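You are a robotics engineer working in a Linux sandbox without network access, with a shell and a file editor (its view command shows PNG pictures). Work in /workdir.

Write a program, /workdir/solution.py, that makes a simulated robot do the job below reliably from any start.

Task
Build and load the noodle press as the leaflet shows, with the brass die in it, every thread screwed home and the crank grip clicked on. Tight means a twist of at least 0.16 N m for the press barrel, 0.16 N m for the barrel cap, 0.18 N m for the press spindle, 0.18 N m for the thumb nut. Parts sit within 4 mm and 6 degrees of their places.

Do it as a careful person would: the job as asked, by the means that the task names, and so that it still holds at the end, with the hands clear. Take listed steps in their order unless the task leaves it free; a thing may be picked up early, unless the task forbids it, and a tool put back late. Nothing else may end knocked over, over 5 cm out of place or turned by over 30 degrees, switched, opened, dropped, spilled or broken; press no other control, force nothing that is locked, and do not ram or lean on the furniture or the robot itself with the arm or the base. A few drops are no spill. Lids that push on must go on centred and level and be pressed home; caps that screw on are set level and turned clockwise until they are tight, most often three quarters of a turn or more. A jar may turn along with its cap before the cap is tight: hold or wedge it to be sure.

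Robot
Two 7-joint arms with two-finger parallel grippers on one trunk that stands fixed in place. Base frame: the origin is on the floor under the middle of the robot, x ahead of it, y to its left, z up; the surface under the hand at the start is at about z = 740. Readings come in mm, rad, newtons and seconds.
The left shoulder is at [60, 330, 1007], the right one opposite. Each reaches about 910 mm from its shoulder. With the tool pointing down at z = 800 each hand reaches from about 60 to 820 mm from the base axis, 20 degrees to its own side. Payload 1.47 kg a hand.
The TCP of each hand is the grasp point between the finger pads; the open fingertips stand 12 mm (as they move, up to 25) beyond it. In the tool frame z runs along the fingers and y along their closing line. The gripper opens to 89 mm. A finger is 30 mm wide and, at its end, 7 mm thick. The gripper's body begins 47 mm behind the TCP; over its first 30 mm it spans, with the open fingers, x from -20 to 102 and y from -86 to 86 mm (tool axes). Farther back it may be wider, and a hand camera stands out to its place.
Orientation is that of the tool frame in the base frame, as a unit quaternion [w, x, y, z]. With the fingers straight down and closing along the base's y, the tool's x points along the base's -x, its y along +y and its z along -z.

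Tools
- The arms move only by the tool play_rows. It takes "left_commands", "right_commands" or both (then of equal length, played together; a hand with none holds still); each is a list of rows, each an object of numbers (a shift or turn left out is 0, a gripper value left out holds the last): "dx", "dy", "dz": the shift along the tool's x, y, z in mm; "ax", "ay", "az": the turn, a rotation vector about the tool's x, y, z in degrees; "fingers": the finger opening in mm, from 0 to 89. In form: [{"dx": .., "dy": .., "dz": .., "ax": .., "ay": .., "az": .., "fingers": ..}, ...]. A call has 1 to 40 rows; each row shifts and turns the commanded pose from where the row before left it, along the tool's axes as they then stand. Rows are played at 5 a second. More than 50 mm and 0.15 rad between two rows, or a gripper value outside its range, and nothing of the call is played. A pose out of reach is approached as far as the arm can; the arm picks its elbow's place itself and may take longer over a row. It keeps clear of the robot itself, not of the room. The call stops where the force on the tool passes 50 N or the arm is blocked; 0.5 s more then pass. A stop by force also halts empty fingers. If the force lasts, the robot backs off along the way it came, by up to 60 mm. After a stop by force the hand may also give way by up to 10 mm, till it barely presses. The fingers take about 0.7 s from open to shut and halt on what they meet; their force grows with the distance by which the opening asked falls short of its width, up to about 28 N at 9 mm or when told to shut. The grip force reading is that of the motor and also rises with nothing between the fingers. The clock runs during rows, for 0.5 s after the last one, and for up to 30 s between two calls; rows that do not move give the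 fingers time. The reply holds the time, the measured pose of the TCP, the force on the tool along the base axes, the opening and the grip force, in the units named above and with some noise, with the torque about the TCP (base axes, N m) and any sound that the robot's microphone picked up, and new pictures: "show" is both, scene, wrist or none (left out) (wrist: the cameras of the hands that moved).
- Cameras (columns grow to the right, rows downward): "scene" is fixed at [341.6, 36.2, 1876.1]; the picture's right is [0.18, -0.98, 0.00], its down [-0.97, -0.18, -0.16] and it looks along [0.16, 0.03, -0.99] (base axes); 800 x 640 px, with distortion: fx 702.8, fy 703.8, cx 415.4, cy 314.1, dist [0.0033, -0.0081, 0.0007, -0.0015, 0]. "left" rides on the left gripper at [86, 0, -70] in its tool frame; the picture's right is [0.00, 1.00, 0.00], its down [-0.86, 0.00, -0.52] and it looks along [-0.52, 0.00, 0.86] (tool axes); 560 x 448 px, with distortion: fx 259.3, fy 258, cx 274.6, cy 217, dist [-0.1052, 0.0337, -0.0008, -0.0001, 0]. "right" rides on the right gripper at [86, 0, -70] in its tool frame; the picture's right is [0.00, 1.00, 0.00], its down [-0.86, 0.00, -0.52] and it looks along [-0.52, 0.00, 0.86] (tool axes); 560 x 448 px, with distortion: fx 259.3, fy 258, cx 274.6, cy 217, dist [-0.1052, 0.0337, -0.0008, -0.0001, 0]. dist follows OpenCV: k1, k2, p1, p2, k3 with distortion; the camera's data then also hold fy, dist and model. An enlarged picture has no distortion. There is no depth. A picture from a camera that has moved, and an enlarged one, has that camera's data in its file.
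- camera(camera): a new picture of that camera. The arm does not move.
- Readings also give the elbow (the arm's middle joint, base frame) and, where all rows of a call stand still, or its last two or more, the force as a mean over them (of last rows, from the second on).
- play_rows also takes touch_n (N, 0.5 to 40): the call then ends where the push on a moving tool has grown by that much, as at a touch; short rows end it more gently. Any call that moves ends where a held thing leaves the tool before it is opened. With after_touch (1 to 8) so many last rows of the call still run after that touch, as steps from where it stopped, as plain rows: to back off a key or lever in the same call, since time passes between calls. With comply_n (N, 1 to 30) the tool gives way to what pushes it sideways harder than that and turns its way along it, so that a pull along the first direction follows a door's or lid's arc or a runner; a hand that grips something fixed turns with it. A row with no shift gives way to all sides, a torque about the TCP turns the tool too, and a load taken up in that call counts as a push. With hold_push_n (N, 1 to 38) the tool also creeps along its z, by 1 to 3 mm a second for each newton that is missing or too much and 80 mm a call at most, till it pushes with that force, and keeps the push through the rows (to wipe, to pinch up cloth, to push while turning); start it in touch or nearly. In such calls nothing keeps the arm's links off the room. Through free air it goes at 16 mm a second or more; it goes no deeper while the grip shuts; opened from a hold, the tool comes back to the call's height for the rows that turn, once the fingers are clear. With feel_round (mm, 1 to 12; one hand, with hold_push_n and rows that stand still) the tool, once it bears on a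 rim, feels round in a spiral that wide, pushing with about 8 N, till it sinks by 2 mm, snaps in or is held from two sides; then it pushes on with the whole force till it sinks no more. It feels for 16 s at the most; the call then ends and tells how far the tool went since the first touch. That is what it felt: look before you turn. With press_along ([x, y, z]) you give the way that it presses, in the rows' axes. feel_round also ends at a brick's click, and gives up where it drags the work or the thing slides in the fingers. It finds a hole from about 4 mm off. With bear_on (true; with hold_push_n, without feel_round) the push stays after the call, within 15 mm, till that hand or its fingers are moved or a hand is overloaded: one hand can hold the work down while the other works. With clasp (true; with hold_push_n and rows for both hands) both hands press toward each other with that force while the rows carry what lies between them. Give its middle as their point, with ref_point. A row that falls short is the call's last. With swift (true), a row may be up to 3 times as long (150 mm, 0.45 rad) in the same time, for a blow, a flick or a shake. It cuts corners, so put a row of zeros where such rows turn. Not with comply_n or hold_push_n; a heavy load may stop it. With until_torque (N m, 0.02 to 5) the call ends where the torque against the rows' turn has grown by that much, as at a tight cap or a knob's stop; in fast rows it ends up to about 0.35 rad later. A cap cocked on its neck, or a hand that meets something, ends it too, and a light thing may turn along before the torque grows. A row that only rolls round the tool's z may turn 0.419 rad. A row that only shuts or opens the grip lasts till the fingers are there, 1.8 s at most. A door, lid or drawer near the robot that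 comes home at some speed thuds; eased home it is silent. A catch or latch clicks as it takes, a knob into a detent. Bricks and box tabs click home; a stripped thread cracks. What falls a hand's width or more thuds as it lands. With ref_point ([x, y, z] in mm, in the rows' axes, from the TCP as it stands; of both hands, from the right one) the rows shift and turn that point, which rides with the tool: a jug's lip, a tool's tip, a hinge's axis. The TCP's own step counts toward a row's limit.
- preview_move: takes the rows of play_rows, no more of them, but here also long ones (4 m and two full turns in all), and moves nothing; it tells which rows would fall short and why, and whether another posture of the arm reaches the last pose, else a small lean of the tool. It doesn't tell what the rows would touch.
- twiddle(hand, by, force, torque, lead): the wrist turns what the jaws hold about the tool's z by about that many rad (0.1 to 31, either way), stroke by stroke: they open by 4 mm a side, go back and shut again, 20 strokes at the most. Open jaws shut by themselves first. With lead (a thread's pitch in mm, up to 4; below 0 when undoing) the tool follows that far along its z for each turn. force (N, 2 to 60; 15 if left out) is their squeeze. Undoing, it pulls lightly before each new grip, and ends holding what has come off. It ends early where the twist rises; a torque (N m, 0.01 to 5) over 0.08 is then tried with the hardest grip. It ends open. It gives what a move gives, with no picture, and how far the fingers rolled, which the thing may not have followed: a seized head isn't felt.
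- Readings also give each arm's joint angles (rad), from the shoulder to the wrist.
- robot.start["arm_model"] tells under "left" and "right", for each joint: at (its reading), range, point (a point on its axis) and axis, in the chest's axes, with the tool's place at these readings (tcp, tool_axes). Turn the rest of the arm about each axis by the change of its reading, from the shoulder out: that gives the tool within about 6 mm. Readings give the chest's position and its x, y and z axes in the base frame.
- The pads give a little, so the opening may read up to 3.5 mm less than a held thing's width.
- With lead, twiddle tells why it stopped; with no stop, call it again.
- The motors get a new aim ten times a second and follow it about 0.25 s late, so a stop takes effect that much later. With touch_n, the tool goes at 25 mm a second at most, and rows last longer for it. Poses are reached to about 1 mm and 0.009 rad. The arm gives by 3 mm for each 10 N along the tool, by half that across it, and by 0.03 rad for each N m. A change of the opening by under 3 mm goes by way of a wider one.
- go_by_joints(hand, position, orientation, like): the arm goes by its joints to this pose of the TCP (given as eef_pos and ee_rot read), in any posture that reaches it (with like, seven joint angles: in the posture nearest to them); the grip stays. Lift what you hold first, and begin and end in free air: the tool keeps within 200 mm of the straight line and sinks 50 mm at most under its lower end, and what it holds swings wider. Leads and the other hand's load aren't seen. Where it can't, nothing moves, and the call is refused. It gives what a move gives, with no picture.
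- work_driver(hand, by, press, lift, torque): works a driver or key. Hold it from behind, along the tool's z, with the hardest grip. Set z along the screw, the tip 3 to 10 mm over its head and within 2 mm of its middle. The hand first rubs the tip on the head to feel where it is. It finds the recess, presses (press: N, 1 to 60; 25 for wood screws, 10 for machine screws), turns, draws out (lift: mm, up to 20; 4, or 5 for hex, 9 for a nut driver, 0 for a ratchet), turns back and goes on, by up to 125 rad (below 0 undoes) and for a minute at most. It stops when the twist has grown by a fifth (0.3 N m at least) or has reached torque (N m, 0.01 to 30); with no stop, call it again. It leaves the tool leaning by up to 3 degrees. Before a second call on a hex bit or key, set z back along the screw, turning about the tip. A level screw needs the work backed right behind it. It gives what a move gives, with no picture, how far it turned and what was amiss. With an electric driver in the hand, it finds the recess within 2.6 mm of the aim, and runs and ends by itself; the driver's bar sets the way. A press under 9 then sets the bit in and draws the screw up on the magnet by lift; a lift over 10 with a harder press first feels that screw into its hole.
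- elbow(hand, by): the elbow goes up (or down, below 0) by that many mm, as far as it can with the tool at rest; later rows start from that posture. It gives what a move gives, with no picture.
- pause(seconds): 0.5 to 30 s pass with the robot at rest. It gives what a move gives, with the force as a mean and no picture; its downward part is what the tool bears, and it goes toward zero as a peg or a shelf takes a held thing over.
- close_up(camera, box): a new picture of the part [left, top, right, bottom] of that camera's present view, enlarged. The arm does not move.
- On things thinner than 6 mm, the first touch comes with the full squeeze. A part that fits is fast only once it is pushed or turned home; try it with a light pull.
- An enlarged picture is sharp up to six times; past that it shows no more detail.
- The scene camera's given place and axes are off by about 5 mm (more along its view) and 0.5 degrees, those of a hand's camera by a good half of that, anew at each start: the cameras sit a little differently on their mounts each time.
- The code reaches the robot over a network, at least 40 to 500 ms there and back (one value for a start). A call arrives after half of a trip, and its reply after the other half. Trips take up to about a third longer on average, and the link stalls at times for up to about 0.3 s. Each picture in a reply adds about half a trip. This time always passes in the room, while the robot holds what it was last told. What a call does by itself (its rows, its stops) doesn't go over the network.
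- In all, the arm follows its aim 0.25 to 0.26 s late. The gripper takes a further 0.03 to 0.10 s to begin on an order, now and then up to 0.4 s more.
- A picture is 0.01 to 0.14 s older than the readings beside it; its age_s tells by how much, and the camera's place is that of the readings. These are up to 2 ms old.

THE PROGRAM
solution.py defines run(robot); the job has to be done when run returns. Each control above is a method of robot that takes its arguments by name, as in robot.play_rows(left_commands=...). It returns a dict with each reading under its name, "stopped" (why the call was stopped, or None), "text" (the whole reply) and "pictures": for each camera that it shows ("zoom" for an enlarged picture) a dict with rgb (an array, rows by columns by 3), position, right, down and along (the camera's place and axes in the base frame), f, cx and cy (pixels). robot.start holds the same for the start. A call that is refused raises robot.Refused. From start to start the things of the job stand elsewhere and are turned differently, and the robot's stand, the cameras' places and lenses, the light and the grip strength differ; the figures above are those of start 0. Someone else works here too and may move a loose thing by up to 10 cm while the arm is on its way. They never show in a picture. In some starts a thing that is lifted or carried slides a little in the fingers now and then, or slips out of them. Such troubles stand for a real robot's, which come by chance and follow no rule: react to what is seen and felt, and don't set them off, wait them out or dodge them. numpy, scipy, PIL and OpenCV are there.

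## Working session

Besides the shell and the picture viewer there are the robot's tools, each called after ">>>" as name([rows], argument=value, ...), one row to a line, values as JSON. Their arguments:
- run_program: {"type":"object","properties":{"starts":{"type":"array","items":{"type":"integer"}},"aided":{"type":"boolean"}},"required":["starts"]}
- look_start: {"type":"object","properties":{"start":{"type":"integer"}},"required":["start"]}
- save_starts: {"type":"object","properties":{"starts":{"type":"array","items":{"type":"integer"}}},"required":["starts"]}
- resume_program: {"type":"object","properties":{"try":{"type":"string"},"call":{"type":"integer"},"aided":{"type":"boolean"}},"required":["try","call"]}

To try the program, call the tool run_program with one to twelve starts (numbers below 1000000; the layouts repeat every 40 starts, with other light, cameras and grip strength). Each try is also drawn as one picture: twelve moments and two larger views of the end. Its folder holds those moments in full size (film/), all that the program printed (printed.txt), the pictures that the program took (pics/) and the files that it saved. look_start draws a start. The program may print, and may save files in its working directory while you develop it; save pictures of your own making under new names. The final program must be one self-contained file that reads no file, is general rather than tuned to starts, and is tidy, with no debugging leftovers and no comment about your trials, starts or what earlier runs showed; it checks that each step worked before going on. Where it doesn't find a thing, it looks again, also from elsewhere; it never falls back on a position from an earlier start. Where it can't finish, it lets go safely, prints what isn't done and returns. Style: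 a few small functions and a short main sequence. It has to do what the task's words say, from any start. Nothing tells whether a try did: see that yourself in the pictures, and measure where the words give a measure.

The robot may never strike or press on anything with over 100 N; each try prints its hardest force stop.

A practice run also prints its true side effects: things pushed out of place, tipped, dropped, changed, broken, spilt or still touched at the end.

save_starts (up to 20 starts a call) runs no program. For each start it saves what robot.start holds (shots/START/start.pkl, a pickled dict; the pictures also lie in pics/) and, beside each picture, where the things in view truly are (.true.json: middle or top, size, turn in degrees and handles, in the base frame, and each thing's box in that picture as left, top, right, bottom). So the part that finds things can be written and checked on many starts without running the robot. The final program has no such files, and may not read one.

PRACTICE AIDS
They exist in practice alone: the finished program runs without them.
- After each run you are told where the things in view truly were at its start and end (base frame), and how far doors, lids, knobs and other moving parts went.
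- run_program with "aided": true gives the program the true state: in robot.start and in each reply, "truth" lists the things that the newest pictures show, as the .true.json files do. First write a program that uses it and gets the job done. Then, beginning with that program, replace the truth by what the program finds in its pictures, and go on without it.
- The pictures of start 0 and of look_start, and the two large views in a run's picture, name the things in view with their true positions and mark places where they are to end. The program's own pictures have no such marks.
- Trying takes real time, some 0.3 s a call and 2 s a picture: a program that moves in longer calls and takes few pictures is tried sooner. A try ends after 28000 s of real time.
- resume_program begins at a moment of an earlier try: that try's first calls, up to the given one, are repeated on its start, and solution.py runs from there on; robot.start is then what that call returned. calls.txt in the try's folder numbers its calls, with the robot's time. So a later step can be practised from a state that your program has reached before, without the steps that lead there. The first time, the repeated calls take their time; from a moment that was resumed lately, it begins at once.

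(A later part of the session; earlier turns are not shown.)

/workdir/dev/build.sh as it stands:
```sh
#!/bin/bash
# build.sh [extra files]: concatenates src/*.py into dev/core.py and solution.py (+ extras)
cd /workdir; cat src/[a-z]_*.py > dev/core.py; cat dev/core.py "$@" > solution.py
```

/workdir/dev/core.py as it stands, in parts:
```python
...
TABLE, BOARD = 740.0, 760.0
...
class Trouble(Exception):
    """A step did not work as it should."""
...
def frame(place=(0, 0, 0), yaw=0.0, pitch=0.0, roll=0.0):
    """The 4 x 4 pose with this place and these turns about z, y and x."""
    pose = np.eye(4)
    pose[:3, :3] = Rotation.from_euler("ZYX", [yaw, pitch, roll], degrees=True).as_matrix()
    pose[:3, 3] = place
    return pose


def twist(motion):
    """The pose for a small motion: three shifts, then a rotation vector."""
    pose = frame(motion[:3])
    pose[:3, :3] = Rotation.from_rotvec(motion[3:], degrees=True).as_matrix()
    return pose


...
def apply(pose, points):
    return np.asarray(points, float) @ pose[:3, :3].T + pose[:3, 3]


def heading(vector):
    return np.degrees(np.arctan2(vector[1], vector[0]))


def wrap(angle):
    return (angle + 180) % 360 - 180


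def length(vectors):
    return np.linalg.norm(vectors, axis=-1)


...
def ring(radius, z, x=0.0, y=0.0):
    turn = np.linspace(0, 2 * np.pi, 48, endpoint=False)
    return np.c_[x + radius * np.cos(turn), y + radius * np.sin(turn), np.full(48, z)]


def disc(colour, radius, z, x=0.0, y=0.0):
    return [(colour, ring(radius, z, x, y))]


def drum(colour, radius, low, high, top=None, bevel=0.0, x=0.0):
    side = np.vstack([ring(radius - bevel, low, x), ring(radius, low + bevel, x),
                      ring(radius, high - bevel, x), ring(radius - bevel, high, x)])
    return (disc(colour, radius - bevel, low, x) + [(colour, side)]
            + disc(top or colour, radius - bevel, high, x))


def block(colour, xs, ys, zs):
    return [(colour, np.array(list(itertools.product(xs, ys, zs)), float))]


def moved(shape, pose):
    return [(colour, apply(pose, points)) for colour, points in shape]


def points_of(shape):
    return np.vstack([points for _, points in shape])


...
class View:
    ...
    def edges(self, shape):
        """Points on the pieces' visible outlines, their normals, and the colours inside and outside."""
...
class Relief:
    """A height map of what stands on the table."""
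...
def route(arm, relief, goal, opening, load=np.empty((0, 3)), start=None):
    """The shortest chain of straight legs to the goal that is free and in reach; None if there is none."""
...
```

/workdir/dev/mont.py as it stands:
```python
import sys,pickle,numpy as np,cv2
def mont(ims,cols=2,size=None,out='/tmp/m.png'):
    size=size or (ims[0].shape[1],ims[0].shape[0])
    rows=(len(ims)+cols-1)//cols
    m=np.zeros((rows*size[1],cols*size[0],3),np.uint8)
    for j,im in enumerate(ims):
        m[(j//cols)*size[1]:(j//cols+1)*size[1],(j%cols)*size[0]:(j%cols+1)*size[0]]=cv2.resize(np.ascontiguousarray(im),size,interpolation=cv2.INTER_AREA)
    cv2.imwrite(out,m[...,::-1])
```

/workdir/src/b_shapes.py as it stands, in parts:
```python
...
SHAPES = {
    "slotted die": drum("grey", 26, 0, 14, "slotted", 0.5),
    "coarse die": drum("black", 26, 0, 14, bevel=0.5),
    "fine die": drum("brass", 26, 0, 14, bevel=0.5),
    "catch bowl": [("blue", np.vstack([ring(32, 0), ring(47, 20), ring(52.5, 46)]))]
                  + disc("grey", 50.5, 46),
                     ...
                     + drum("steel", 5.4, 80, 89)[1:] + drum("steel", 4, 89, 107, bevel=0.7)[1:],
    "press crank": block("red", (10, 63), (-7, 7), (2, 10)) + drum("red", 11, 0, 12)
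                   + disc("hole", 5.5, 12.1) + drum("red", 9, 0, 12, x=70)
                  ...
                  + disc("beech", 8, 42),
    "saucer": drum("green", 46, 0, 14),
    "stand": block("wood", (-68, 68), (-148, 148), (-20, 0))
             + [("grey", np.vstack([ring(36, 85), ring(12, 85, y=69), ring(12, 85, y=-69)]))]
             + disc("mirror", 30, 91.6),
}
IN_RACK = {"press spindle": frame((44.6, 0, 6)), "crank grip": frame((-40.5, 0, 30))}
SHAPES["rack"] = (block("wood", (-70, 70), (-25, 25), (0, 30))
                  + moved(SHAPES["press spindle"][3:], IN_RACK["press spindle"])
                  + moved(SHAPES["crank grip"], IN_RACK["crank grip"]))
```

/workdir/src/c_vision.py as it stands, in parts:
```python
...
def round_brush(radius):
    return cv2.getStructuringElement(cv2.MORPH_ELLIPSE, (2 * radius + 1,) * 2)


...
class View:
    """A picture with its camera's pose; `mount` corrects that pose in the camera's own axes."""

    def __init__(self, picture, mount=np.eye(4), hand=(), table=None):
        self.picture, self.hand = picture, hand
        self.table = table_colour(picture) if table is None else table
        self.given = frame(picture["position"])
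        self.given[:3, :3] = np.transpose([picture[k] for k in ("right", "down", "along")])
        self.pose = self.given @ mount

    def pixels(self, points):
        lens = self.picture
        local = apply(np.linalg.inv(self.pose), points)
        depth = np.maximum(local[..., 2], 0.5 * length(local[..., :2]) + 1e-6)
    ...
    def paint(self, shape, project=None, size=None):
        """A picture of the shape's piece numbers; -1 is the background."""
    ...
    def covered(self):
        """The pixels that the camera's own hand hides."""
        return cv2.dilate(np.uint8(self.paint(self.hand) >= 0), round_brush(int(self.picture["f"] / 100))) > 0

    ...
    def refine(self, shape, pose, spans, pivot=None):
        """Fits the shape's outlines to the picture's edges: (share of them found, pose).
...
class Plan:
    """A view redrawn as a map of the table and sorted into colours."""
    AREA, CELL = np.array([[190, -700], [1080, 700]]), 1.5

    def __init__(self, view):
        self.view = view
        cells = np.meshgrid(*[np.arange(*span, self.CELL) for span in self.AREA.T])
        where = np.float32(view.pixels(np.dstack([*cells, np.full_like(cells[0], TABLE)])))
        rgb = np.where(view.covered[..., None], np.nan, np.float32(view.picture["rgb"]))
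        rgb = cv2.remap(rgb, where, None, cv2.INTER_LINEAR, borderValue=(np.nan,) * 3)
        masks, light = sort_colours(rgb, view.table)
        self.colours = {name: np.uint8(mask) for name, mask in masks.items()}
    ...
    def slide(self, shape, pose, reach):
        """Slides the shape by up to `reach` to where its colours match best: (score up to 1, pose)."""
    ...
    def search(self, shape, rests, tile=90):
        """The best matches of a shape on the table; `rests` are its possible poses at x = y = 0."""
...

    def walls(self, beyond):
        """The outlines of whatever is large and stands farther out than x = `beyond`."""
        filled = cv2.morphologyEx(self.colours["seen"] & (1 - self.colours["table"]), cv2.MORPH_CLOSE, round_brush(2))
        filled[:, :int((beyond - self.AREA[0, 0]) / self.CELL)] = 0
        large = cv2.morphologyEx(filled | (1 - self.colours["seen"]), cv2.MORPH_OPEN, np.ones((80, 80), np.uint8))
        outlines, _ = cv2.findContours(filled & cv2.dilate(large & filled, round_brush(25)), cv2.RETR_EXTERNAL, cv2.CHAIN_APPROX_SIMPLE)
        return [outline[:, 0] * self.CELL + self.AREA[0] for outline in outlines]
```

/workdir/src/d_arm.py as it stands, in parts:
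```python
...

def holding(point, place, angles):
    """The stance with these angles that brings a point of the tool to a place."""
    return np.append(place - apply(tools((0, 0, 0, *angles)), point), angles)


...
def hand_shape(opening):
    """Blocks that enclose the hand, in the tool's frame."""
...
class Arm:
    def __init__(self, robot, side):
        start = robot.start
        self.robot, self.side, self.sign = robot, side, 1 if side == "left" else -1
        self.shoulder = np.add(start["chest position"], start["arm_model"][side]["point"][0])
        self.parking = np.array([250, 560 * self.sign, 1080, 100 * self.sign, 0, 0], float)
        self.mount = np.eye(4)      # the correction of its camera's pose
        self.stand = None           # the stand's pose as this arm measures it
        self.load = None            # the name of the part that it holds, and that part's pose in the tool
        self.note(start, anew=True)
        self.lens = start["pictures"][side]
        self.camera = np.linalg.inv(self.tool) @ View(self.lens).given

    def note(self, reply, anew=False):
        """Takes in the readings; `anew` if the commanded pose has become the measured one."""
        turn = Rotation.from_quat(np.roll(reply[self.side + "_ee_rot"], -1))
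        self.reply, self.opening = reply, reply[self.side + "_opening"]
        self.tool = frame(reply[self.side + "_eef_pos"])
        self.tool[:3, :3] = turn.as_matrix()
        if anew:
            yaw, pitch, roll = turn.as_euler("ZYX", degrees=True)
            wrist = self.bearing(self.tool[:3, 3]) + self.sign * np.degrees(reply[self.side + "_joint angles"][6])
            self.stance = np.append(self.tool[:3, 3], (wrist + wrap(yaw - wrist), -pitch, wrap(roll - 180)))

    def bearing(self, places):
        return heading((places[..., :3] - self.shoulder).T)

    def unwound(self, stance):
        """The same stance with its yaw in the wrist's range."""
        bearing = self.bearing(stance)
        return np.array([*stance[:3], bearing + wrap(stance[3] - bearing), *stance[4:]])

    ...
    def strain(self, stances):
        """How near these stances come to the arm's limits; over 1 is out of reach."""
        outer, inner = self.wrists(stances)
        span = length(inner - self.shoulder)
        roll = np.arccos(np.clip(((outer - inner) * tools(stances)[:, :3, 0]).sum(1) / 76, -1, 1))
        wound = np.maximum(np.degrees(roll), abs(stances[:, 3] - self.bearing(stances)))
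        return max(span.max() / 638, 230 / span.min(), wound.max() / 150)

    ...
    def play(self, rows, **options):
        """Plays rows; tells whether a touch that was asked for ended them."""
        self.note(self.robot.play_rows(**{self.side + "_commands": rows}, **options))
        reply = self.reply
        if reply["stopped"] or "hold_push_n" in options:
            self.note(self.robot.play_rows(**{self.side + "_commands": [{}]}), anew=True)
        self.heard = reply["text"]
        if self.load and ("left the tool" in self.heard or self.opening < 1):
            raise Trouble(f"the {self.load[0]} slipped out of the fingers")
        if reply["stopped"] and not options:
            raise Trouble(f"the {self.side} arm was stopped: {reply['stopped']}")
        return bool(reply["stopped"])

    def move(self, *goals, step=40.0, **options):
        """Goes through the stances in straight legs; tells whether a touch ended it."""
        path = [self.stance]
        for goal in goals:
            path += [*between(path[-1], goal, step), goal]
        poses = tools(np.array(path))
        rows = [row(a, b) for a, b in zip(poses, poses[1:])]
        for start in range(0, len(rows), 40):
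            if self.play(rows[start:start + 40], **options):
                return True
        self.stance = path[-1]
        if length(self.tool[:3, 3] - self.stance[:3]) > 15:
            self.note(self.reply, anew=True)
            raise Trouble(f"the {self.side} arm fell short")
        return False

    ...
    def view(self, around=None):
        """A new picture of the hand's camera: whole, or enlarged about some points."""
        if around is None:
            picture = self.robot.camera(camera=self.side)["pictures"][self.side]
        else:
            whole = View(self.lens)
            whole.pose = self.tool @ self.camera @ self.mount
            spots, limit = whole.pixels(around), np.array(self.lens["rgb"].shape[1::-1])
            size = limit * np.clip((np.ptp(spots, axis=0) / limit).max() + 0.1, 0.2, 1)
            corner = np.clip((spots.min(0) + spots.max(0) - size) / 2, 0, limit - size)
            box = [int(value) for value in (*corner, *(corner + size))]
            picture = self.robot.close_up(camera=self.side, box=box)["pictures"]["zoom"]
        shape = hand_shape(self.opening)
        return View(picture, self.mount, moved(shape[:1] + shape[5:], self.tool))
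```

```bash
cd /workdir; python - <<'E'
import re
p='src/b_shapes.py'; s=open(p).read()
s=s[:s.index('    "saucer"')]+'''    "saucer": drum("green", 46, 0, 14),
    "rack": block("wood", (-70, 70), (-25, 25), (0, 30)),
    "stand": block("wood", (-68, 68), (-148, 148), (-20, 0))
             + [("grey", np.vstack([ring(36, 85), ring(12, 85, y=69), ring(12, 85, y=-69)]))]
             + disc("mirror", 30, 92) + disc("mirror", 7, 95, y=69) + disc("mirror", 7, 95, y=-69)
             + disc("mirror", 4, 45, 45, 36) + disc("mirror", 4, 45, 45, -36),
}
SCREWS = [disc("grey", 4.65, 1.4, x, y) for x in (-56, 56) for y in (-136, 136)]
IN_RACK = {"press spindle": frame((44.6, 0, 6)), "crank grip": frame((-40.5, 0, 30))}
PIN = frame((70, 0, 12))        # the grip's place on the crank


@dataclass(frozen=True)
class Step:
    """How a part goes in. `rim`, `rest` and `seat` are heights of its foot over the stand's board."""
    width: float                # between the fingers
    bite: float                 # the fingertips' height over its foot
    rim: float                  # where it reaches the mouth of its place
    rest: float                 # where it is let go
    seat: float                 # where it is home
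    aside: float = 0.0          # its place along the board
    lead: float = 0.0           # its thread's pitch
    torque: float = 0.0


STEPS = {
    "slotted die": Step(52, 4.5, 0, -4.5, -5, aside=115),
    "coarse die": Step(52, 4.5, 0, -4.5, -5, aside=-115),
    "catch bowl": Step(7, 22, 5, 0, 0),
    "fine die": Step(52, 4.5, 92, 87, 85),
    "press barrel": Step(53.5, 75, 99, 90, 85, lead=3, torque=0.25),
    "rice dough": Step(44.5, 42, 190, 152, 99),
    "press piston": Step(16, 19, 190, 174, 157),
    "barrel cap": Step(61.5, 4, 190, 183, 178, lead=3, torque=0.25),
    "press spindle": Step(26, 63, 206, 200, 188, lead=4, torque=0.27),
    "press crank": Step(22, 2.5, 295, 268, 268),
    "thumb nut": Step(29, 3.5, 295, 288, 280, lead=1.25, torque=0.27),
    "crank grip": Step(22.5, 20, 307, 280, 280),
}


'''
open(p,'w').write(s)

p='src/c_vision.py'; s=open(p).read()
s=s[:s.index('    def walls(self')]+'''    def blocked(self):
        """The cells where large patches of the table are not to be seen."""
        table = cv2.morphologyEx(self.colours["table"], cv2.MORPH_OPEN, round_brush(2))
        return cv2.morphologyEx(1 - table, cv2.MORPH_OPEN, np.ones((53, 53), np.uint8))


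'''
s=s.replace('''    """A picture with its camera's pose; `mount` corrects that pose in the camera's own axes."""

    def __init__(self, picture, mount=np.eye(4), hand=(), table=None):
        self.picture, self.hand = picture, hand
''','''    """A picture with its camera's pose, which `mount` corrects; the shape `screen` hides a part of it."""

    def __init__(self, picture, mount=np.eye(4), screen=(), table=None):
        self.picture, self.screen = picture, screen
''').replace('''        """The pixels that the camera's own hand hides."""
        return cv2.dilate(np.uint8(self.paint(self.hand) >= 0)''','''        return cv2.dilate(np.uint8(self.paint(self.screen) >= 0)''')
open(p,'w').write(s)

p='src/d_arm.py'; s=open(p).read()
s=s.replace('''def holding(point, place, angles):''','''def stance_of(tool):
    yaw, pitch, roll = Rotation.from_matrix(tool[:3, :3]).as_euler("ZYX", degrees=True)
    return np.append(tool[:3, 3], (yaw, -pitch, wrap(roll - 180)))


def holding(point, place, angles):''')
s=s.replace('''        self.lens = start["pictures"][side]
        self.camera = np.linalg.inv(self.tool) @ View(self.lens).given
''','''        self.whole = View(start["pictures"][side])
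        self.camera = np.linalg.inv(self.tool) @ self.whole.given
''')
s=s.replace('''        turn = Rotation.from_quat(np.roll(reply[self.side + "_ee_rot"], -1))
        self.reply, self.opening = reply, reply[self.side + "_opening"]
        self.tool = frame(reply[self.side + "_eef_pos"])
        self.tool[:3, :3] = turn.as_matrix()
        if anew:
            yaw, pitch, roll = turn.as_euler("ZYX", degrees=True)
            wrist = self.bearing(self.tool[:3, 3]) + self.sign * np.degrees(reply[self.side + "_joint angles"][6])
            self.stance = np.append(self.tool[:3, 3], (wrist + wrap(yaw - wrist), -pitch, wrap(roll - 180)))
''','''        self.opening, self.elbow = reply[self.side + "_opening"], reply[self.side + "_elbow"]
        self.tool = frame(reply[self.side + "_eef_pos"])
        self.tool[:3, :3] = Rotation.from_quat(np.roll(reply[self.side + "_ee_rot"], -1)).as_matrix()
        if anew:
            self.stance = stance_of(self.tool)
            wrist = self.bearing(self.stance) + self.sign * np.degrees(reply[self.side + "_joint angles"][6])
            self.stance[3] = wrist + wrap(self.stance[3] - wrist)
''')
s=s.replace('''        self.note(self.robot.play_rows(**{self.side + "_commands": rows}, **options))
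        reply = self.reply
        if reply["stopped"] or "hold_push_n" in options:
            self.note(self.robot.play_rows(**{self.side + "_commands": [{}]}), anew=True)
        self.heard = reply["text"]
        if self.load and ("left the tool" in self.heard or self.opening < 1):
            raise Trouble(f"the {self.load[0]} slipped out of the fingers")
''','''        reply = self.robot.play_rows(**{self.side + "_commands": rows}, **options)
        self.note(reply)
        self.heard += reply["text"]
        if reply["stopped"] or "hold_push_n" in options:
            self.note(self.robot.play_rows(**{self.side + "_commands": [{}]}), anew=True)
        if self.load and ("left the tool" in reply["text"] or self.opening < 1):
            (name, _), self.load = self.load, None
            raise Trouble(f"the {name} slipped out of the fingers")
''')
s=s.replace('''        self.note(start, anew=True)
''','''        self.heard = ""             # the replies since this was last cleared
        self.note(start, anew=True)
''')
s=s.replace('''            self.note(self.reply, anew=True)
            raise Trouble(f"the {self.side} arm fell short")''','''            raise Trouble(f"the {self.side} arm fell short")''')
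s=s.replace('''            whole = View(self.lens)
            whole.pose = self.tool @ self.camera @ self.mount
            spots, limit = whole.pixels(around), np.array(self.lens["rgb"].shape[1::-1])
''','''            self.whole.pose = self.tool @ self.camera @ self.mount
            spots, limit = self.whole.pixels(around), np.array(self.whole.picture["rgb"].shape[1::-1])
''')
s=s.replace('''        return View(picture, self.mount, moved(shape[:1] + shape[5:], self.tool))
''','''        return View(picture, self.mount, moved(shape[:1] + shape[5:], self.tool), self.whole.table)

    def shape(self):
        """Pieces that enclose the whole arm."""
        joints = [self.shoulder, self.elbow, apply(self.tool, (0, 0, -250))]
        rings = [ring(90, z, x, y) for x, y, z in joints]
        return moved(hand_shape(self.opening), self.tool) + [("arm", np.vstack(rings[i:i + 2])) for i in (0, 1)]
''')
open(p,'w').write(s)
E
cat > src/f_bench.py <<'E'
# ---------------------------------------------------------------- knowing the table

FAR = 740                       # the leaflet and the starch stand beyond this x


def rests(name):
    """The ways in which a thing may rest on the table, as poses at x = y = 0."""
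    yaws = {"stand": (-8, 0, 8), "rack": range(0, 360, 15), "press crank": range(0, 360, 15)}.get(name, (0,))
    return [frame((0, 0, BOARD if name == "stand" else TABLE), yaw) for yaw in yaws]


def footprint(name, pose):
    return cv2.convexHull(np.float32(apply(pose, points_of(SHAPES[name]))[:, :2]))


def collide(one, other):
    """Whether two footprints share much of their room."""
    return cv2.intersectConvexConvex(one, other)[0] > 0.3 * min(cv2.contourArea(one), cv2.contourArea(other))


class Bench:
    """The arms, and where everything on the table is."""

    def __init__(self, robot):
        self.robot, self.arms = robot, [Arm(robot, side) for side in ("left", "right")]
        self.poses = {}
        self.fitted = []            # the parts that are in their places
        self.racked = set(IN_RACK)  # the parts that still stand in the rack
        self.blocked = 1            # the map of where no view has shown the table

    def shape(self, names):
        return [piece for name in names if name in self.poses for piece in moved(SHAPES[name], self.poses[name])]

    def looks(self, name):
        """A thing's shape, with what stands in it."""
        inside = self.racked if name == "rack" else ()
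        return SHAPES[name] + [piece for part in inside for piece in moved(SHAPES[part], IN_RACK[part]) if piece[1][:, 2].max() > 30]

    def relief(self, target=None):
        walls = np.uint8(np.broadcast_to(self.blocked, Plan.SIZE) * (np.arange(Plan.SIZE[1]) * Plan.CELL + Plan.AREA[0, 0] > FAR))
        outlines = [line[:, 0] * Plan.CELL + Plan.AREA[0] for line in cv2.findContours(walls, cv2.RETR_EXTERNAL, cv2.CHAIN_APPROX_SIMPLE)[0]]
        return Relief(self.shape(set(self.poses) - {target}), outlines, self.shape([target]))

    def travel(self, arm, goal):
        """Takes an arm to a stance by a free way, with the other arm parked."""
        for other in self.arms:
            if other is not arm:
                self.park(other)
        load = apply(arm.load[1], points_of(SHAPES[arm.load[0]])[::4]) if arm.load else np.empty((0, 3))
        way = route(arm, self.relief(), arm.unwound(goal), arm.opening, load)
        if way is None:
            raise Trouble(f"the {arm.side} arm has no free way")
        arm.move(*way)

    def park(self, arm):
        if length(arm.stance - arm.parking) > 10:
            self.travel(arm, arm.parking)

    def overviews(self):
        """Views of the table: first the fixed camera's, then those of the hands from several sides."""
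        screen = self.shape(self.fitted)
        picture = self.robot.camera(camera="scene")["pictures"]["scene"]
        yield View(picture, screen=screen + [piece for arm in self.arms for piece in arm.shape()])
        for x, y, z, yaw in ((250, 560, 1080, 100), (480, 330, 1130, -150), (520, 170, 1130, 0)):
            for arm in self.arms:
                self.travel(arm, np.array([x, y * arm.sign, z, yaw * arm.sign, 0, 0]))
                view = arm.view()
                view.screen = view.screen + screen
                yield view

    def survey(self):
        """Finds every loose thing anew, from as many views as it takes."""
        for arm in self.arms:
            self.park(arm)
        fixed = {name: self.poses[name] for name in self.poses if name in ["stand"] + self.fitted}
        wanted = [name for name in SHAPES if name not in fixed and name not in self.racked]
        sightings = []
        for view in self.overviews():
            plan = Plan(view)
            self.blocked = self.blocked & plan.blocked()
            for name in wanted:
                sightings += [(score, name, pose) for score, pose in plan.search(self.looks(name), rests(name))]
            poses = dict(fixed)
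            for score, name, pose in sorted(sightings, key=first, reverse=True):
                taken = any(collide(footprint(name, pose), footprint(*thing)) for thing in poses.items())
                if score > 0.45 and name not in poses and not taken:
                    poses[name] = pose
            self.poses.update(poses)
            if "rack" in poses:
                self.poses.update({name: poses["rack"] @ IN_RACK[name] for name in self.racked})
            if set(wanted) <= set(poses):
                return
        raise Trouble("not found: " + ", ".join(set(wanted) - set(poses)))

    def calibrate(self, arm):
        """Works out the hand camera's true pose and the stand's from several views of the stand's screws."""
        stand, sightings = self.poses["stand"], []
        for turn, distance in ((-125, 230), (-60, 180), (0, 230), (60, 180), (125, 230)):
            stance = holding((-40, 0, distance), stand[:3, 3], (arm.bearing(stand[:3, 3]) + turn, 0, 0))
            while arm.strain(stance[None]) > 0.96:
                stance[:2] += 0.03 * (arm.shoulder[:2] - stance[:2])
            self.travel(arm, stance)
            arm.play([{}])
            view = arm.view()
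            plan = Plan(view)
            _, board = plan.slide(SHAPES["stand"], stand, 25)
            for screw in SCREWS:
                score, rough = plan.slide(screw, board, 12)
                quality, pose = view.refine(screw, rough, (2, 2, 0, 0, 0, 0))
                if score > 0.2 and quality > 0.5:
                    middle = points_of(screw).mean(0)
                    sightings.append((view, middle, view.pixels(apply(pose, middle))))

        def misses(guess):
            found = [guess[:6] * np.repeat([0.02, 0.2], 3)]
            for view, middle, pixel in sightings:
                view.pose, place = view.given @ twist(guess[:6]), apply(stand @ frame((*guess[6:8], 0), guess[8]), middle)
                found.append((view.pixels(place) - pixel) * length(place - view.pose[:3, 3]) / view.picture["f"])
            return np.concatenate(found)

        fit = least_squares(misses, np.zeros(9), loss="soft_l1", f_scale=0.3)
        if len(sightings) < 9 or np.median(abs(fit.fun)) > 0.5:
            raise Trouble(f"the {arm.side} camera did not see the stand well")
        arm.mount = twist(fit.x[:6])
        arm.stand = self.poses["stand"] = stand @ frame((*fit.x[6:8], 0), fit.x[8])


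E
python - <<'E'
p='/workdir/src/c_vision.py'; s=open(p).read()
s=s.replace('''    AREA, CELL = np.array([[190, -700], [1080, 700]]), 1.5
''','''    AREA, CELL, SIZE = np.array([[180, -690], [1080, 690]]), 1.5, (920, 600)
''')
open(p,'w').write(s)
E
cat > dev/shim.py <<'E'


# ================================================================ DEV SHIM
import pickle, time, traceback
np.set_printoptions(precision=2, suppress=True, linewidth=200)
LOG = []
TRUTH = {}
NOW = [0.0]
class Proxy:
    def __init__(self, robot):
        self._r = robot; self.start = robot.start; self.Refused = robot.Refused; self.n = 0
        self._truth(robot.start)
    def _truth(self, r):
        for t in r.get('truth', []) or []:
            TRUTH[t['name']] = t
    def __getattr__(self, name):
        f = getattr(self._r, name)
        def call(**k):
            r = f(**k); self.n += 1
            self._truth(r); NOW[0] = r.get('time', NOW[0])
            if name not in ('camera', 'close_up'):
                extra = [l for l in r['text'].split('\n') if l and not l.startswith(('left', 'right', 'time', 'chest', 'truth'))]
                if extra:
                    side = 'left' if 'left_commands' in k or k.get('hand') == 'left' else 'right'
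                    print(f'   [{self.n} t{NOW[0]:.0f}]', name, {a: b for a, b in k.items() if 'commands' not in a}, r[side + '_eef_pos'], r[side + '_ft_force'], r[side + '_opening'], [e[:200] for e in extra])
            return r
        return call
_View_init = View.__init__
def _init(self, picture, *a, **k):
    _View_init(self, picture, *a, **k)
    LOG.append(dict(view=self, t=NOW[0], truth=dict(TRUTH), by=[f.name for f in traceback.extract_stack()[-6:-1]]))
View.__init__ = _init
def dump(extra=None):
    out = []
    for l in LOG:
        v = l['view']
        out.append({**{k: x for k, x in l.items() if k != 'view'}, 'picture': v.picture, 'mount': np.linalg.inv(v.given) @ v.pose,
                    'screen': v.screen, 'table': v.table})
    pickle.dump(dict(views=out, extra=extra), open('log.pkl', 'wb'))
E
cat > dev/x1.py <<'E'
def run(robot):
    robot = Proxy(robot); bench = Bench(robot); t0 = time.time()
    try:
        for arm in bench.arms: arm.move(arm.parking)
        print('parked', NOW, [a.tool[:3, 3] for a in bench.arms])
        views = bench.overviews
        bench.survey()
        print('surveyed', NOW, time.time() - t0)
        for n, p in bench.poses.items(): print(n, p[:3, 3], round(heading(p[:3, 0])), TRUTH.get(n, {}).get('centre'))
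        for arm in bench.arms:
            bench.calibrate(arm); print(arm.side, arm.stand[:3, 3], heading(arm.stand[:3, 0]), arm.mount[:3, 3], NOW)
    except Exception: traceback.print_exc(file=__import__('sys').stdout)
    try:
        for arm in bench.arms: bench.park(arm)
        for v in bench.overviews(): pass
    except Exception: traceback.print_exc(file=__import__('sys').stdout)
    dump(bench.poses)
E
bash dev/build.sh dev/shim.py dev/x1.py; python -c "import solution"
```

```text
(no output)
```

>>> run_program(starts=[0,10,19], aided=true)

```text
start 0: the program ran to its end; ended at 114 s after 45 calls; force stops 0; side effects: none; picture: runs/015_start0/film.png
truly, at the start (base frame, mm): catch bowl middle [391.0, 216.0, 763.0], turned -60.0 degrees; fine die middle [484.0, 483.0, 747.0], turned 169.0 degrees; slotted die middle [661.0, 257.0, 747.0], turned -3.0 degrees; coarse die middle [580.0, 239.0, 747.0], turned -93.0 degrees; rice dough middle [341.0, -232.0, 769.0], turned -139.0 degrees; press piston middle [699.0, -209.0, 755.0], turned 46.0 degrees; press crank middle [603.0, -245.0, 759.0], turned -179.0 degrees; press barrel middle [648.0, 358.0, 792.0], turned -26.0 degrees; barrel cap middle [834.0, -15.0, 754.0], turned 0.0 degrees; press spindle middle [658.0, 54.0, 799.0], turned -111.0 degrees; thumb nut middle [736.0, 38.0, 747.0], turned 93.0 degrees; crank grip middle [628.0, -26.0, 791.0], turned -111.0 degrees; dough saucer middle [490.0, -180.0, 747.0], turned -90.0 degrees; spindle rack middle [642.0, 12.0, 761.0], turned -111.0 degrees
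truly, at the end (base frame, mm): catch bowl middle [391.0, 216.0, 763.0], turned -60.0 degrees; fine die middle [484.0, 483.0, 747.0], turned 169.0 degrees; slotted die middle [661.0, 257.0, 747.0], turned -3.0 degrees; coarse die middle [580.0, 239.0, 747.0], turned -93.0 degrees; rice dough middle [341.0, -232.0, 769.0], turned -139.0 degrees; press piston middle [699.0, -209.0, 755.0], turned 46.0 degrees; press crank middle [603.0, -245.0, 759.0], turned -179.0 degrees; press barrel middle [648.0, 358.0, 792.0], turned -26.0 degrees; barrel cap middle [834.0, -15.0, 754.0], turned 0.0 degrees; press spindle middle [658.0, 54.0, 799.0], turned -111.0 degrees; thumb nut middle [736.0, 38.0, 747.0], turned 93.0 degrees; crank grip middle [628.0, -26.0, 791.0], turned -111.0 degrees
parked [19.0] [array([ 248.7,  560.2, 1079.7]), array([ 250.3, -559.2, 1079.4])]
surveyed [19.0] 46.31773853302002
fine die [493.51 496.68 740.  ] 0 [484.0, 483.0, 747.0]
saucer [ 493.51 -169.1   740.  ] 0 None
barrel cap [838.73  -6.13 740.  ] 0 [834.0, -15.0, 754.0]
coarse die [586.49 250.53 740.  ] 0 [580.0, 239.0, 747.0]
thumb nut [741.99  47.52 740.  ] 0 [736.0, 38.0, 747.0]
rice dough [ 344.23 -220.68  740.  ] 0 [341.0, -232.0, 769.0]
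press piston [ 703.16 -199.45  740.  ] 0 [699.0, -209.0, 755.0]
slotted die [670.53 269.91 740.  ] 0 [661.0, 257.0, 747.0]
catch bowl [397.68 227.91 740.  ] 0 [391.0, 216.0, 763.0]
press barrel [656.22 368.11 740.  ] 0 [648.0, 358.0, 792.0]
rack [648.09  21.72 740.  ] 67 None
press crank [ 639.89 -236.04  740.  ] 180 [603.0, -245.0, 759.0]
stand [519.7  59.9 760. ] 0 None
crank grip [632.27 -15.56 770.  ] 67 [628.0, -26.0, 791.0]
press spindle [665.52  62.78 746.  ] 67 [658.0, 54.0, 799.0]
left [515.28  50.1  760.  ] 0.18340192946564224 [-2.55 -0.24 -5.58] [59.3]
right [514.29  49.96 760.  ] 0.21341933802669408 [ 2.99 -1.52  2.01] [85.3]
Traceback (most recent call last):
  File "solution.py", line 841, in run
    for v in bench.overviews(): pass
             ~~~~~~~~~~~~~~~^^
  File "solution.py", line 726, in overviews
    self.travel(arm, np.array([x, y * arm.sign, z, yaw * arm.sign, 0, 0]))
    ~~~~~~~~~~~^^^^^^^^^^^^^^^^^^^^^^^^^^^^^^^^^^^^^^^^^^^^^^^^^^^^^^^^^^^
  File "solution.py", line 712, in travel
    raise Trouble(f"the {arm.side} arm has no free way")
<run_path>.Trouble: the right arm has no free way

start 10: the program ran to its end; ended at 139 s after 49 calls; force stops 0; side effects: none; picture: runs/015_start10/film.png
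truly, at the start (base frame, mm): catch bowl middle [384.0, 182.0, 763.0], turned -116.0 degrees; fine die middle [783.0, -39.0, 747.0], turned 104.0 degrees; slotted die middle [364.0, 326.0, 747.0], turned 47.0 degrees; coarse die middle [718.0, 278.0, 747.0], turned 37.0 degrees; rice dough middle [395.0, -60.0, 769.0], turned 166.0 degrees; press piston middle [623.0, -443.0, 755.0], turned 131.0 degrees; press crank middle [757.0, -311.0, 759.0], turned 97.0 degrees; press barrel middle [570.0, 393.0, 792.0], turned -164.0 degrees; barrel cap middle [512.0, -515.0, 754.0], turned 57.0 degrees; press spindle middle [651.0, -150.0, 799.0], turned -97.0 degrees; thumb nut middle [702.0, 73.0, 747.0], turned 22.0 degrees; crank grip middle [640.0, -234.0, 791.0], turned -97.0 degrees; dough saucer middle [490.0, -280.0, 747.0], turned -90.0 degrees; spindle rack middle [645.0, -195.0, 761.0], turned -97.0 degrees
truly, at the end (base frame, mm): catch bowl middle [384.0, 182.0, 763.0], turned -116.0 degrees; fine die middle [783.0, -39.0, 747.0], turned 104.0 degrees; slotted die middle [364.0, 326.0, 747.0], turned 47.0 degrees; coarse die middle [718.0, 278.0, 747.0], turned 37.0 degrees; rice dough middle [395.0, -60.0, 769.0], turned 166.0 degrees; press piston middle [623.0, -443.0, 755.0], turned 131.0 degrees; press crank middle [757.0, -311.0, 759.0], turned 97.0 degrees; press barrel middle [570.0, 393.0, 792.0], turned -164.0 degrees; barrel cap middle [512.0, -515.0, 754.0], turned 57.0 degrees; press spindle middle [651.0, -150.0, 799.0], turned -97.0 degrees; thumb nut middle [702.0, 73.0, 747.0], turned 22.0 degrees; crank grip middle [640.0, -234.0, 791.0], turned -97.0 degrees
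parked [19.4] [array([ 250.4,  559.8, 1078.2]), array([ 250.2, -560.1, 1077.9])]
surveyed [46.2] 91.0621018409729
fine die [776.94 -36.36 740.  ] 0 [783.0, -39.0, 747.0]
press barrel [564.66 394.33 740.  ] 0 [570.0, 393.0, 792.0]
rice dough [390.33 -57.55 740.  ] 0 [395.0, -60.0, 769.0]
coarse die [712.3  279.35 740.  ] 0 [718.0, 278.0, 747.0]
catch bowl [379.61 184.51 740.  ] 0 [384.0, 182.0, 763.0]
slotted die [359.76 331.57 740.  ] 0 [364.0, 326.0, 747.0]
stand [510.3  -47.96 760.  ] 0 None
rack [ 641.01 -190.75  740.  ] 82 None
thumb nut [697.35  75.   740.  ] 0 [702.0, 73.0, 747.0]
press crank [ 756.08 -340.82  740.  ] 97 [757.0, -311.0, 759.0]
barrel cap [ 512.29 -518.98  740.  ] 0 [512.0, -515.0, 754.0]
press spindle [ 647.21 -146.58  746.  ] 82 [651.0, -150.0, 799.0]
crank grip [ 635.37 -230.86  770.  ] 82 [640.0, -234.0, 791.0]
press piston [ 627.07 -444.63  740.  ] 0 [623.0, -443.0, 755.0]
saucer [ 465.45 -280.58  740.  ] 0 None
left [515.19 -50.94 760.  ] 0.06467018468683548 [ 1.52  1.38 -0.89] [81.9]
right [514.34 -50.54 760.  ] 0.4219068267900732 [-1.47 -1.01  6.61] [109.7]
Traceback (most recent call last):
  File "solution.py", line 841, in run
    for v in bench.overviews(): pass
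             ~~~~~~~~~~~~~~~^^
  File "solution.py", line 726, in overviews
    self.travel(arm, np.array([x, y * arm.sign, z, yaw * arm.sign, 0, 0]))
    ~~~~~~~~~~~^^^^^^^^^^^^^^^^^^^^^^^^^^^^^^^^^^^^^^^^^^^^^^^^^^^^^^^^^^^
  File "solution.py", line 712, in travel
    raise Trouble(f"the {arm.side} arm has no free way")
<run_path>.Trouble: the right arm has no free way

start 19: the program ran to its end; ended at 103 s after 42 calls; force stops 0; side effects: none; picture: runs/015_start19/film.png
truly, at the start (base frame, mm): catch bowl middle [426.0, 144.0, 763.0], turned -157.0 degrees; fine die middle [707.0, 87.0, 747.0], turned 105.0 degrees; slotted die middle [733.0, 237.0, 747.0], turned -144.0 degrees; coarse die middle [666.0, -39.0, 747.0], turned -61.0 degrees; rice dough middle [403.0, -309.0, 769.0], turned 70.0 degrees; press piston middle [504.0, -526.0, 755.0], turned 110.0 degrees; press crank middle [900.0, -345.0, 759.0], turned -154.0 degrees; press barrel middle [637.0, 206.0, 792.0], turned 179.0 degrees; barrel cap middle [841.0, -175.0, 754.0], turned 158.0 degrees; press spindle middle [684.0, -183.0, 799.0], turned -102.0 degrees; thumb nut middle [798.0, -502.0, 747.0], turned 113.0 degrees; crank grip middle [666.0, -266.0, 791.0], turned -102.0 degrees; dough saucer middle [540.0, -330.0, 747.0], turned -90.0 degrees; spindle rack middle [675.0, -227.0, 761.0], turned -102.0 degrees
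truly, at the end (base frame, mm): catch bowl middle [426.0, 144.0, 763.0], turned -157.0 degrees; fine die middle [707.0, 87.0, 747.0], turned 105.0 degrees; slotted die middle [733.0, 237.0, 747.0], turned -144.0 degrees; coarse die middle [666.0, -39.0, 747.0], turned -61.0 degrees; rice dough middle [403.0, -309.0, 769.0], turned 70.0 degrees; press piston middle [504.0, -526.0, 755.0], turned 110.0 degrees; press crank middle [900.0, -345.0, 759.0], turned -154.0 degrees; press barrel middle [637.0, 206.0, 792.0], turned 179.0 degrees; barrel cap middle [841.0, -175.0, 754.0], turned 158.0 degrees; press spindle middle [684.0, -183.0, 799.0], turned -102.0 degrees; thumb nut middle [798.0, -502.0, 747.0], turned 113.0 degrees; crank grip middle [666.0, -266.0, 791.0], turned -102.0 degrees
parked [19.5] [array([ 249. ,  561.2, 1078.8]), array([ 250.7, -559.2, 1076.6])]
surveyed [19.5] 48.25768971443176
rice dough [ 409.36 -310.98  740.  ] 0 [403.0, -309.0, 769.0]
barrel cap [ 846.15 -180.25  740.  ] 0 [841.0, -175.0, 754.0]
press barrel [642.39 198.   740.  ] 0 [637.0, 206.0, 792.0]
fine die [713.72  83.93 740.  ] 0 [707.0, 87.0, 747.0]
saucer [ 546.28 -332.65  740.  ] 0 None
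press piston [ 509.79 -526.9   740.  ] 0 [504.0, -526.0, 755.0]
thumb nut [ 803.65 -503.65  740.  ] 0 [798.0, -502.0, 747.0]
coarse die [670.53 -45.43 740.  ] 0 [666.0, -39.0, 747.0]
slotted die [739.68 235.64 740.  ] 0 [733.0, 237.0, 747.0]
catch bowl [432.67 140.24 740.  ] 0 [426.0, 144.0, 763.0]
stand [ 570.15 -102.3   760.  ] 0 None
rack [ 681.92 -228.23  740.  ] 78 None
press crank [ 937.6  -332.38  740.  ] -155 [900.0, -345.0, 759.0]
press spindle [ 691.2  -184.61  746.  ] 78 [684.0, -183.0, 799.0]
crank grip [ 673.5  -267.85  770.  ] 78 [666.0, -266.0, 791.0]
left [ 564.24 -100.72  760.  ] -0.309631849989221 [-1.76  0.02 -5.9 ] [62.2]
right [564.34 -99.88 760.  ] -0.04404498358958487 [-1.24  4.62 -0.26] [90.0]
Traceback (most recent call last):
  File "solution.py", line 841, in run
    for v in bench.overviews(): pass
             ~~~~~~~~~~~~~~~^^
  File "solution.py", line 726, in overviews
    self.travel(arm, np.array([x, y * arm.sign, z, yaw * arm.sign, 0, 0]))
    ~~~~~~~~~~~^^^^^^^^^^^^^^^^^^^^^^^^^^^^^^^^^^^^^^^^^^^^^^^^^^^^^^^^^^^
  File "solution.py", line 712, in travel
    raise Trouble(f"the {arm.side} arm has no free way")
<run_path>.Trouble: the left arm has no free way
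```

```bash
cd /workdir; for d in runs/01[5-7]*; do echo $d; cat $d/printed.txt | cut -c1-250; done
```

```text
runs/015_start0
parked [19.0] [array([ 248.7,  560.2, 1079.7]), array([ 250.3, -559.2, 1079.4])]
surveyed [19.0] 46.31773853302002
fine die [493.51 496.68 740.  ] 0 [484.0, 483.0, 747.0]
saucer [ 493.51 -169.1   740.  ] 0 None
barrel cap [838.73  -6.13 740.  ] 0 [834.0, -15.0, 754.0]
coarse die [586.49 250.53 740.  ] 0 [580.0, 239.0, 747.0]
thumb nut [741.99  47.52 740.  ] 0 [736.0, 38.0, 747.0]
rice dough [ 344.23 -220.68  740.  ] 0 [341.0, -232.0, 769.0]
press piston [ 703.16 -199.45  740.  ] 0 [699.0, -209.0, 755.0]
slotted die [670.53 269.91 740.  ] 0 [661.0, 257.0, 747.0]
catch bowl [397.68 227.91 740.  ] 0 [391.0, 216.0, 763.0]
press barrel [656.22 368.11 740.  ] 0 [648.0, 358.0, 792.0]
rack [648.09  21.72 740.  ] 67 None
press crank [ 639.89 -236.04  740.  ] 180 [603.0, -245.0, 759.0]
stand [519.7  59.9 760. ] 0 None
crank grip [632.27 -15.56 770.  ] 67 [628.0, -26.0, 791.0]
press spindle [665.52  62.78 746.  ] 67 [658.0, 54.0, 799.0]
left [515.28  50.1  760.  ] 0.18340192946564224 [-2.55 -0.24 -5.58] [59.3]
right [514.29  49.96 760.  ] 0.21341933802669408 [ 2.99 -1.52  2.01] [85.3]
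Traceback (most recent call last):
  File "solution.py", line 841, in run
    for v in bench.overviews(): pass
             ~~~~~~~~~~~~~~~^^
  File "solution.py", line 726, in overviews
    self.travel(arm, np.array([x, y * arm.sign, z, yaw * arm.sign, 0, 0]))
    ~~~~~~~~~~~^^^^^^^^^^^^^^^^^^^^^^^^^^^^^^^^^^^^^^^^^^^^^^^^^^^^^^^^^^^
  File "solution.py", line 712, in travel
    raise Trouble(f"the {arm.side} arm has no free way")
<run_path>.Trouble: the right arm has no free way
runs/015_start10
parked [19.4] [array([ 250.4,  559.8, 1078.2]), array([ 250.2, -560.1, 1077.9])]
surveyed [46.2] 91.0621018409729
fine die [776.94 -36.36 740.  ] 0 [783.0, -39.0, 747.0]
press barrel [564.66 394.33 740.  ] 0 [570.0, 393.0, 792.0]
rice dough [390.33 -57.55 740.  ] 0 [395.0, -60.0, 769.0]
coarse die [712.3  279.35 740.  ] 0 [718.0, 278.0, 747.0]
catch bowl [379.61 184.51 740.  ] 0 [384.0, 182.0, 763.0]
slotted die [359.76 331.57 740.  ] 0 [364.0, 326.0, 747.0]
stand [510.3  -47.96 760.  ] 0 None
rack [ 641.01 -190.75  740.  ] 82 None
thumb nut [697.35  75.   740.  ] 0 [702.0, 73.0, 747.0]
press crank [ 756.08 -340.82  740.  ] 97 [757.0, -311.0, 759.0]
barrel cap [ 512.29 -518.98  740.  ] 0 [512.0, -515.0, 754.0]
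press spindle [ 647.21 -146.58  746.  ] 82 [651.0, -150.0, 799.0]
crank grip [ 635.37 -230.86  770.  ] 82 [640.0, -234.0, 791.0]
press piston [ 627.07 -444.63  740.  ] 0 [623.0, -443.0, 755.0]
saucer [ 465.45 -280.58  740.  ] 0 None
left [515.19 -50.94 760.  ] 0.06467018468683548 [ 1.52  1.38 -0.89] [81.9]
right [514.34 -50.54 760.  ] 0.4219068267900732 [-1.47 -1.01  6.61] [109.7]
Traceback (most recent call last):
  File "solution.py", line 841, in run
    for v in bench.overviews(): pass
             ~~~~~~~~~~~~~~~^^
  File "solution.py", line 726, in overviews
    self.travel(arm, np.array([x, y * arm.sign, z, yaw * arm.sign, 0, 0]))
    ~~~~~~~~~~~^^^^^^^^^^^^^^^^^^^^^^^^^^^^^^^^^^^^^^^^^^^^^^^^^^^^^^^^^^^
  File "solution.py", line 712, in travel
    raise Trouble(f"the {arm.side} arm has no free way")
<run_path>.Trouble: the right arm has no free way
runs/015_start19
parked [19.5] [array([ 249. ,  561.2, 1078.8]), array([ 250.7, -559.2, 1076.6])]
surveyed [19.5] 48.25768971443176
rice dough [ 409.36 -310.98  740.  ] 0 [403.0, -309.0, 769.0]
barrel cap [ 846.15 -180.25  740.  ] 0 [841.0, -175.0, 754.0]
press barrel [642.39 198.   740.  ] 0 [637.0, 206.0, 792.0]
fine die [713.72  83.93 740.  ] 0 [707.0, 87.0, 747.0]
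saucer [ 546.28 -332.65  740.  ] 0 None
press piston [ 509.79 -526.9   740.  ] 0 [504.0, -526.0, 755.0]
thumb nut [ 803.65 -503.65  740.  ] 0 [798.0, -502.0, 747.0]
coarse die [670.53 -45.43 740.  ] 0 [666.0, -39.0, 747.0]
slotted die [739.68 235.64 740.  ] 0 [733.0, 237.0, 747.0]
catch bowl [432.67 140.24 740.  ] 0 [426.0, 144.0, 763.0]
stand [ 570.15 -102.3   760.  ] 0 None
rack [ 681.92 -228.23  740.  ] 78 None
press crank [ 937.6  -332.38  740.  ] -155 [900.0, -345.0, 759.0]
press spindle [ 691.2  -184.61  746.  ] 78 [684.0, -183.0, 799.0]
crank grip [ 673.5  -267.85  770.  ] 78 [666.0, -266.0, 791.0]
left [ 564.24 -100.72  760.  ] -0.309631849989221 [-1.76  0.02 -5.9 ] [62.2]
right [564.34 -99.88 760.  ] -0.04404498358958487 [-1.24  4.62 -0.26] [90.0]
Traceback (most recent call last):
  File "solution.py", line 841, in run
    for v in bench.overviews(): pass
             ~~~~~~~~~~~~~~~^^
  File "solution.py", line 726, in overviews
    self.travel(arm, np.array([x, y * arm.sign, z, yaw * arm.sign, 0, 0]))
    ~~~~~~~~~~~^^^^^^^^^^^^^^^^^^^^^^^^^^^^^^^^^^^^^^^^^^^^^^^^^^^^^^^^^^^
  File "solution.py", line 712, in travel
    raise Trouble(f"the {arm.side} arm has no free way")
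<run_path>.Trouble: the left arm has no free way
```

```bash
cd /workdir/dev; cat > logs.py <<'E'
from core import *
import pickle,glob
from mont import mont
np.set_printoptions(precision=2,suppress=True,linewidth=200)
def load(tag):
    d=pickle.load(open(glob.glob(f'/workdir/runs/{tag}/log.pkl')[0],'rb'))
    for l in d['views']: l['v']=View(l['picture'],l['mount'],l['screen'],l['table'])
    return d['views'],d['extra']
def draw(v,shapes,z=1,im=None,col=(255,0,255)):
    if im is None:
        im=v.picture['rgb'].copy(); im[v.covered]//=2
        im=cv2.resize(im,None,fx=z,fy=z,interpolation=cv2.INTER_CUBIC)
    for sh in shapes:
        p,n,*_=v.edges(sh)
        for u in (v.pixels(p)+.5)*z-.5: cv2.circle(im,tuple(np.int32(u*16)),10,col,-1,cv2.LINE_AA,4)
    return im
E
python - <<'E'
from logs import *
ims=[]
for tag in ('015_start0','015_start10','015_start19'):
    V,P=load(tag); print([(l['by'][-2:],l['picture']['rgb'].shape) for l in V])
    v=V[2]['v']; ims.append(draw(v,[moved(SHAPES[n],p) for n,p in P.items()]))
    pl=Plan(v); b=pl.blocked(); ims.append(np.rot90(np.dstack([b*255,pl.colours['table']*120,pl.colours['seen']*80]))[:,::-1])
mont(ims,2,(700,560))
E
```

```text
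[(['__init__', '__init__'], (448, 560, 3)), (['__init__', '__init__'], (448, 560, 3)), (['survey', 'overviews'], (640, 800, 3)), (['calibrate', 'view'], (448, 560, 3)), (['calibrate', 'view'], (448, 560, 3)), (['calibrate', 'view'], (448, 560, 3)), (['calibrate', 'view'], (448, 560, 3)), (['calibrate', 'view'], (448, 560, 3)), (['calibrate', 'view'], (448, 560, 3)), (['calibrate', 'view'], (448, 560, 3)), (['calibrate', 'view'], (448, 560, 3)), (['calibrate', 'view'], (448, 560, 3)), (['calibrate', 'view'], (448, 560, 3)), (['run', 'overviews'], (640, 800, 3)), (['overviews', 'view'], (448, 560, 3)), (['overviews', 'view'], (448, 560, 3)), (['overviews', 'view'], (448, 560, 3))]
[(['__init__', '__init__'], (448, 560, 3)), (['__init__', '__init__'], (448, 560, 3)), (['survey', 'overviews'], (640, 800, 3)), (['overviews', 'view'], (448, 560, 3)), (['overviews', 'view'], (448, 560, 3)), (['calibrate', 'view'], (448, 560, 3)), (['calibrate', 'view'], (448, 560, 3)), (['calibrate', 'view'], (448, 560, 3)), (['calibrate', 'view'], (448, 560, 3)), (['calibrate', 'view'], (448, 560, 3)), (['calibrate', 'view'], (448, 560, 3)), (['calibrate', 'view'], (448, 560, 3)), (['calibrate', 'view'], (448, 560, 3)), (['calibrate', 'view'], (448, 560, 3)), (['calibrate', 'view'], (448, 560, 3)), (['run', 'overviews'], (640, 800, 3)), (['overviews', 'view'], (448, 560, 3)), (['overviews', 'view'], (448, 560, 3)), (['overviews', 'view'], (448, 560, 3))]
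[(['__init__', '__init__'], (448, 560, 3)), (['__init__', '__init__'], (448, 560, 3)), (['survey', 'overviews'], (640, 800, 3)), (['calibrate', 'view'], (448, 560, 3)), (['calibrate', 'view'], (448, 560, 3)), (['calibrate', 'view'], (448, 560, 3)), (['calibrate', 'view'], (448, 560, 3)), (['calibrate', 'view'], (448, 560, 3)), (['calibrate', 'view'], (448, 560, 3)), (['calibrate', 'view'], (448, 560, 3)), (['calibrate', 'view'], (448, 560, 3)), (['calibrate', 'view'], (448, 560, 3)), (['calibrate', 'view'], (448, 560, 3)), (['run', 'overviews'], (640, 800, 3)), (['overviews', 'view'], (448, 560, 3)), (['overviews', 'view'], (448, 560, 3))]
```

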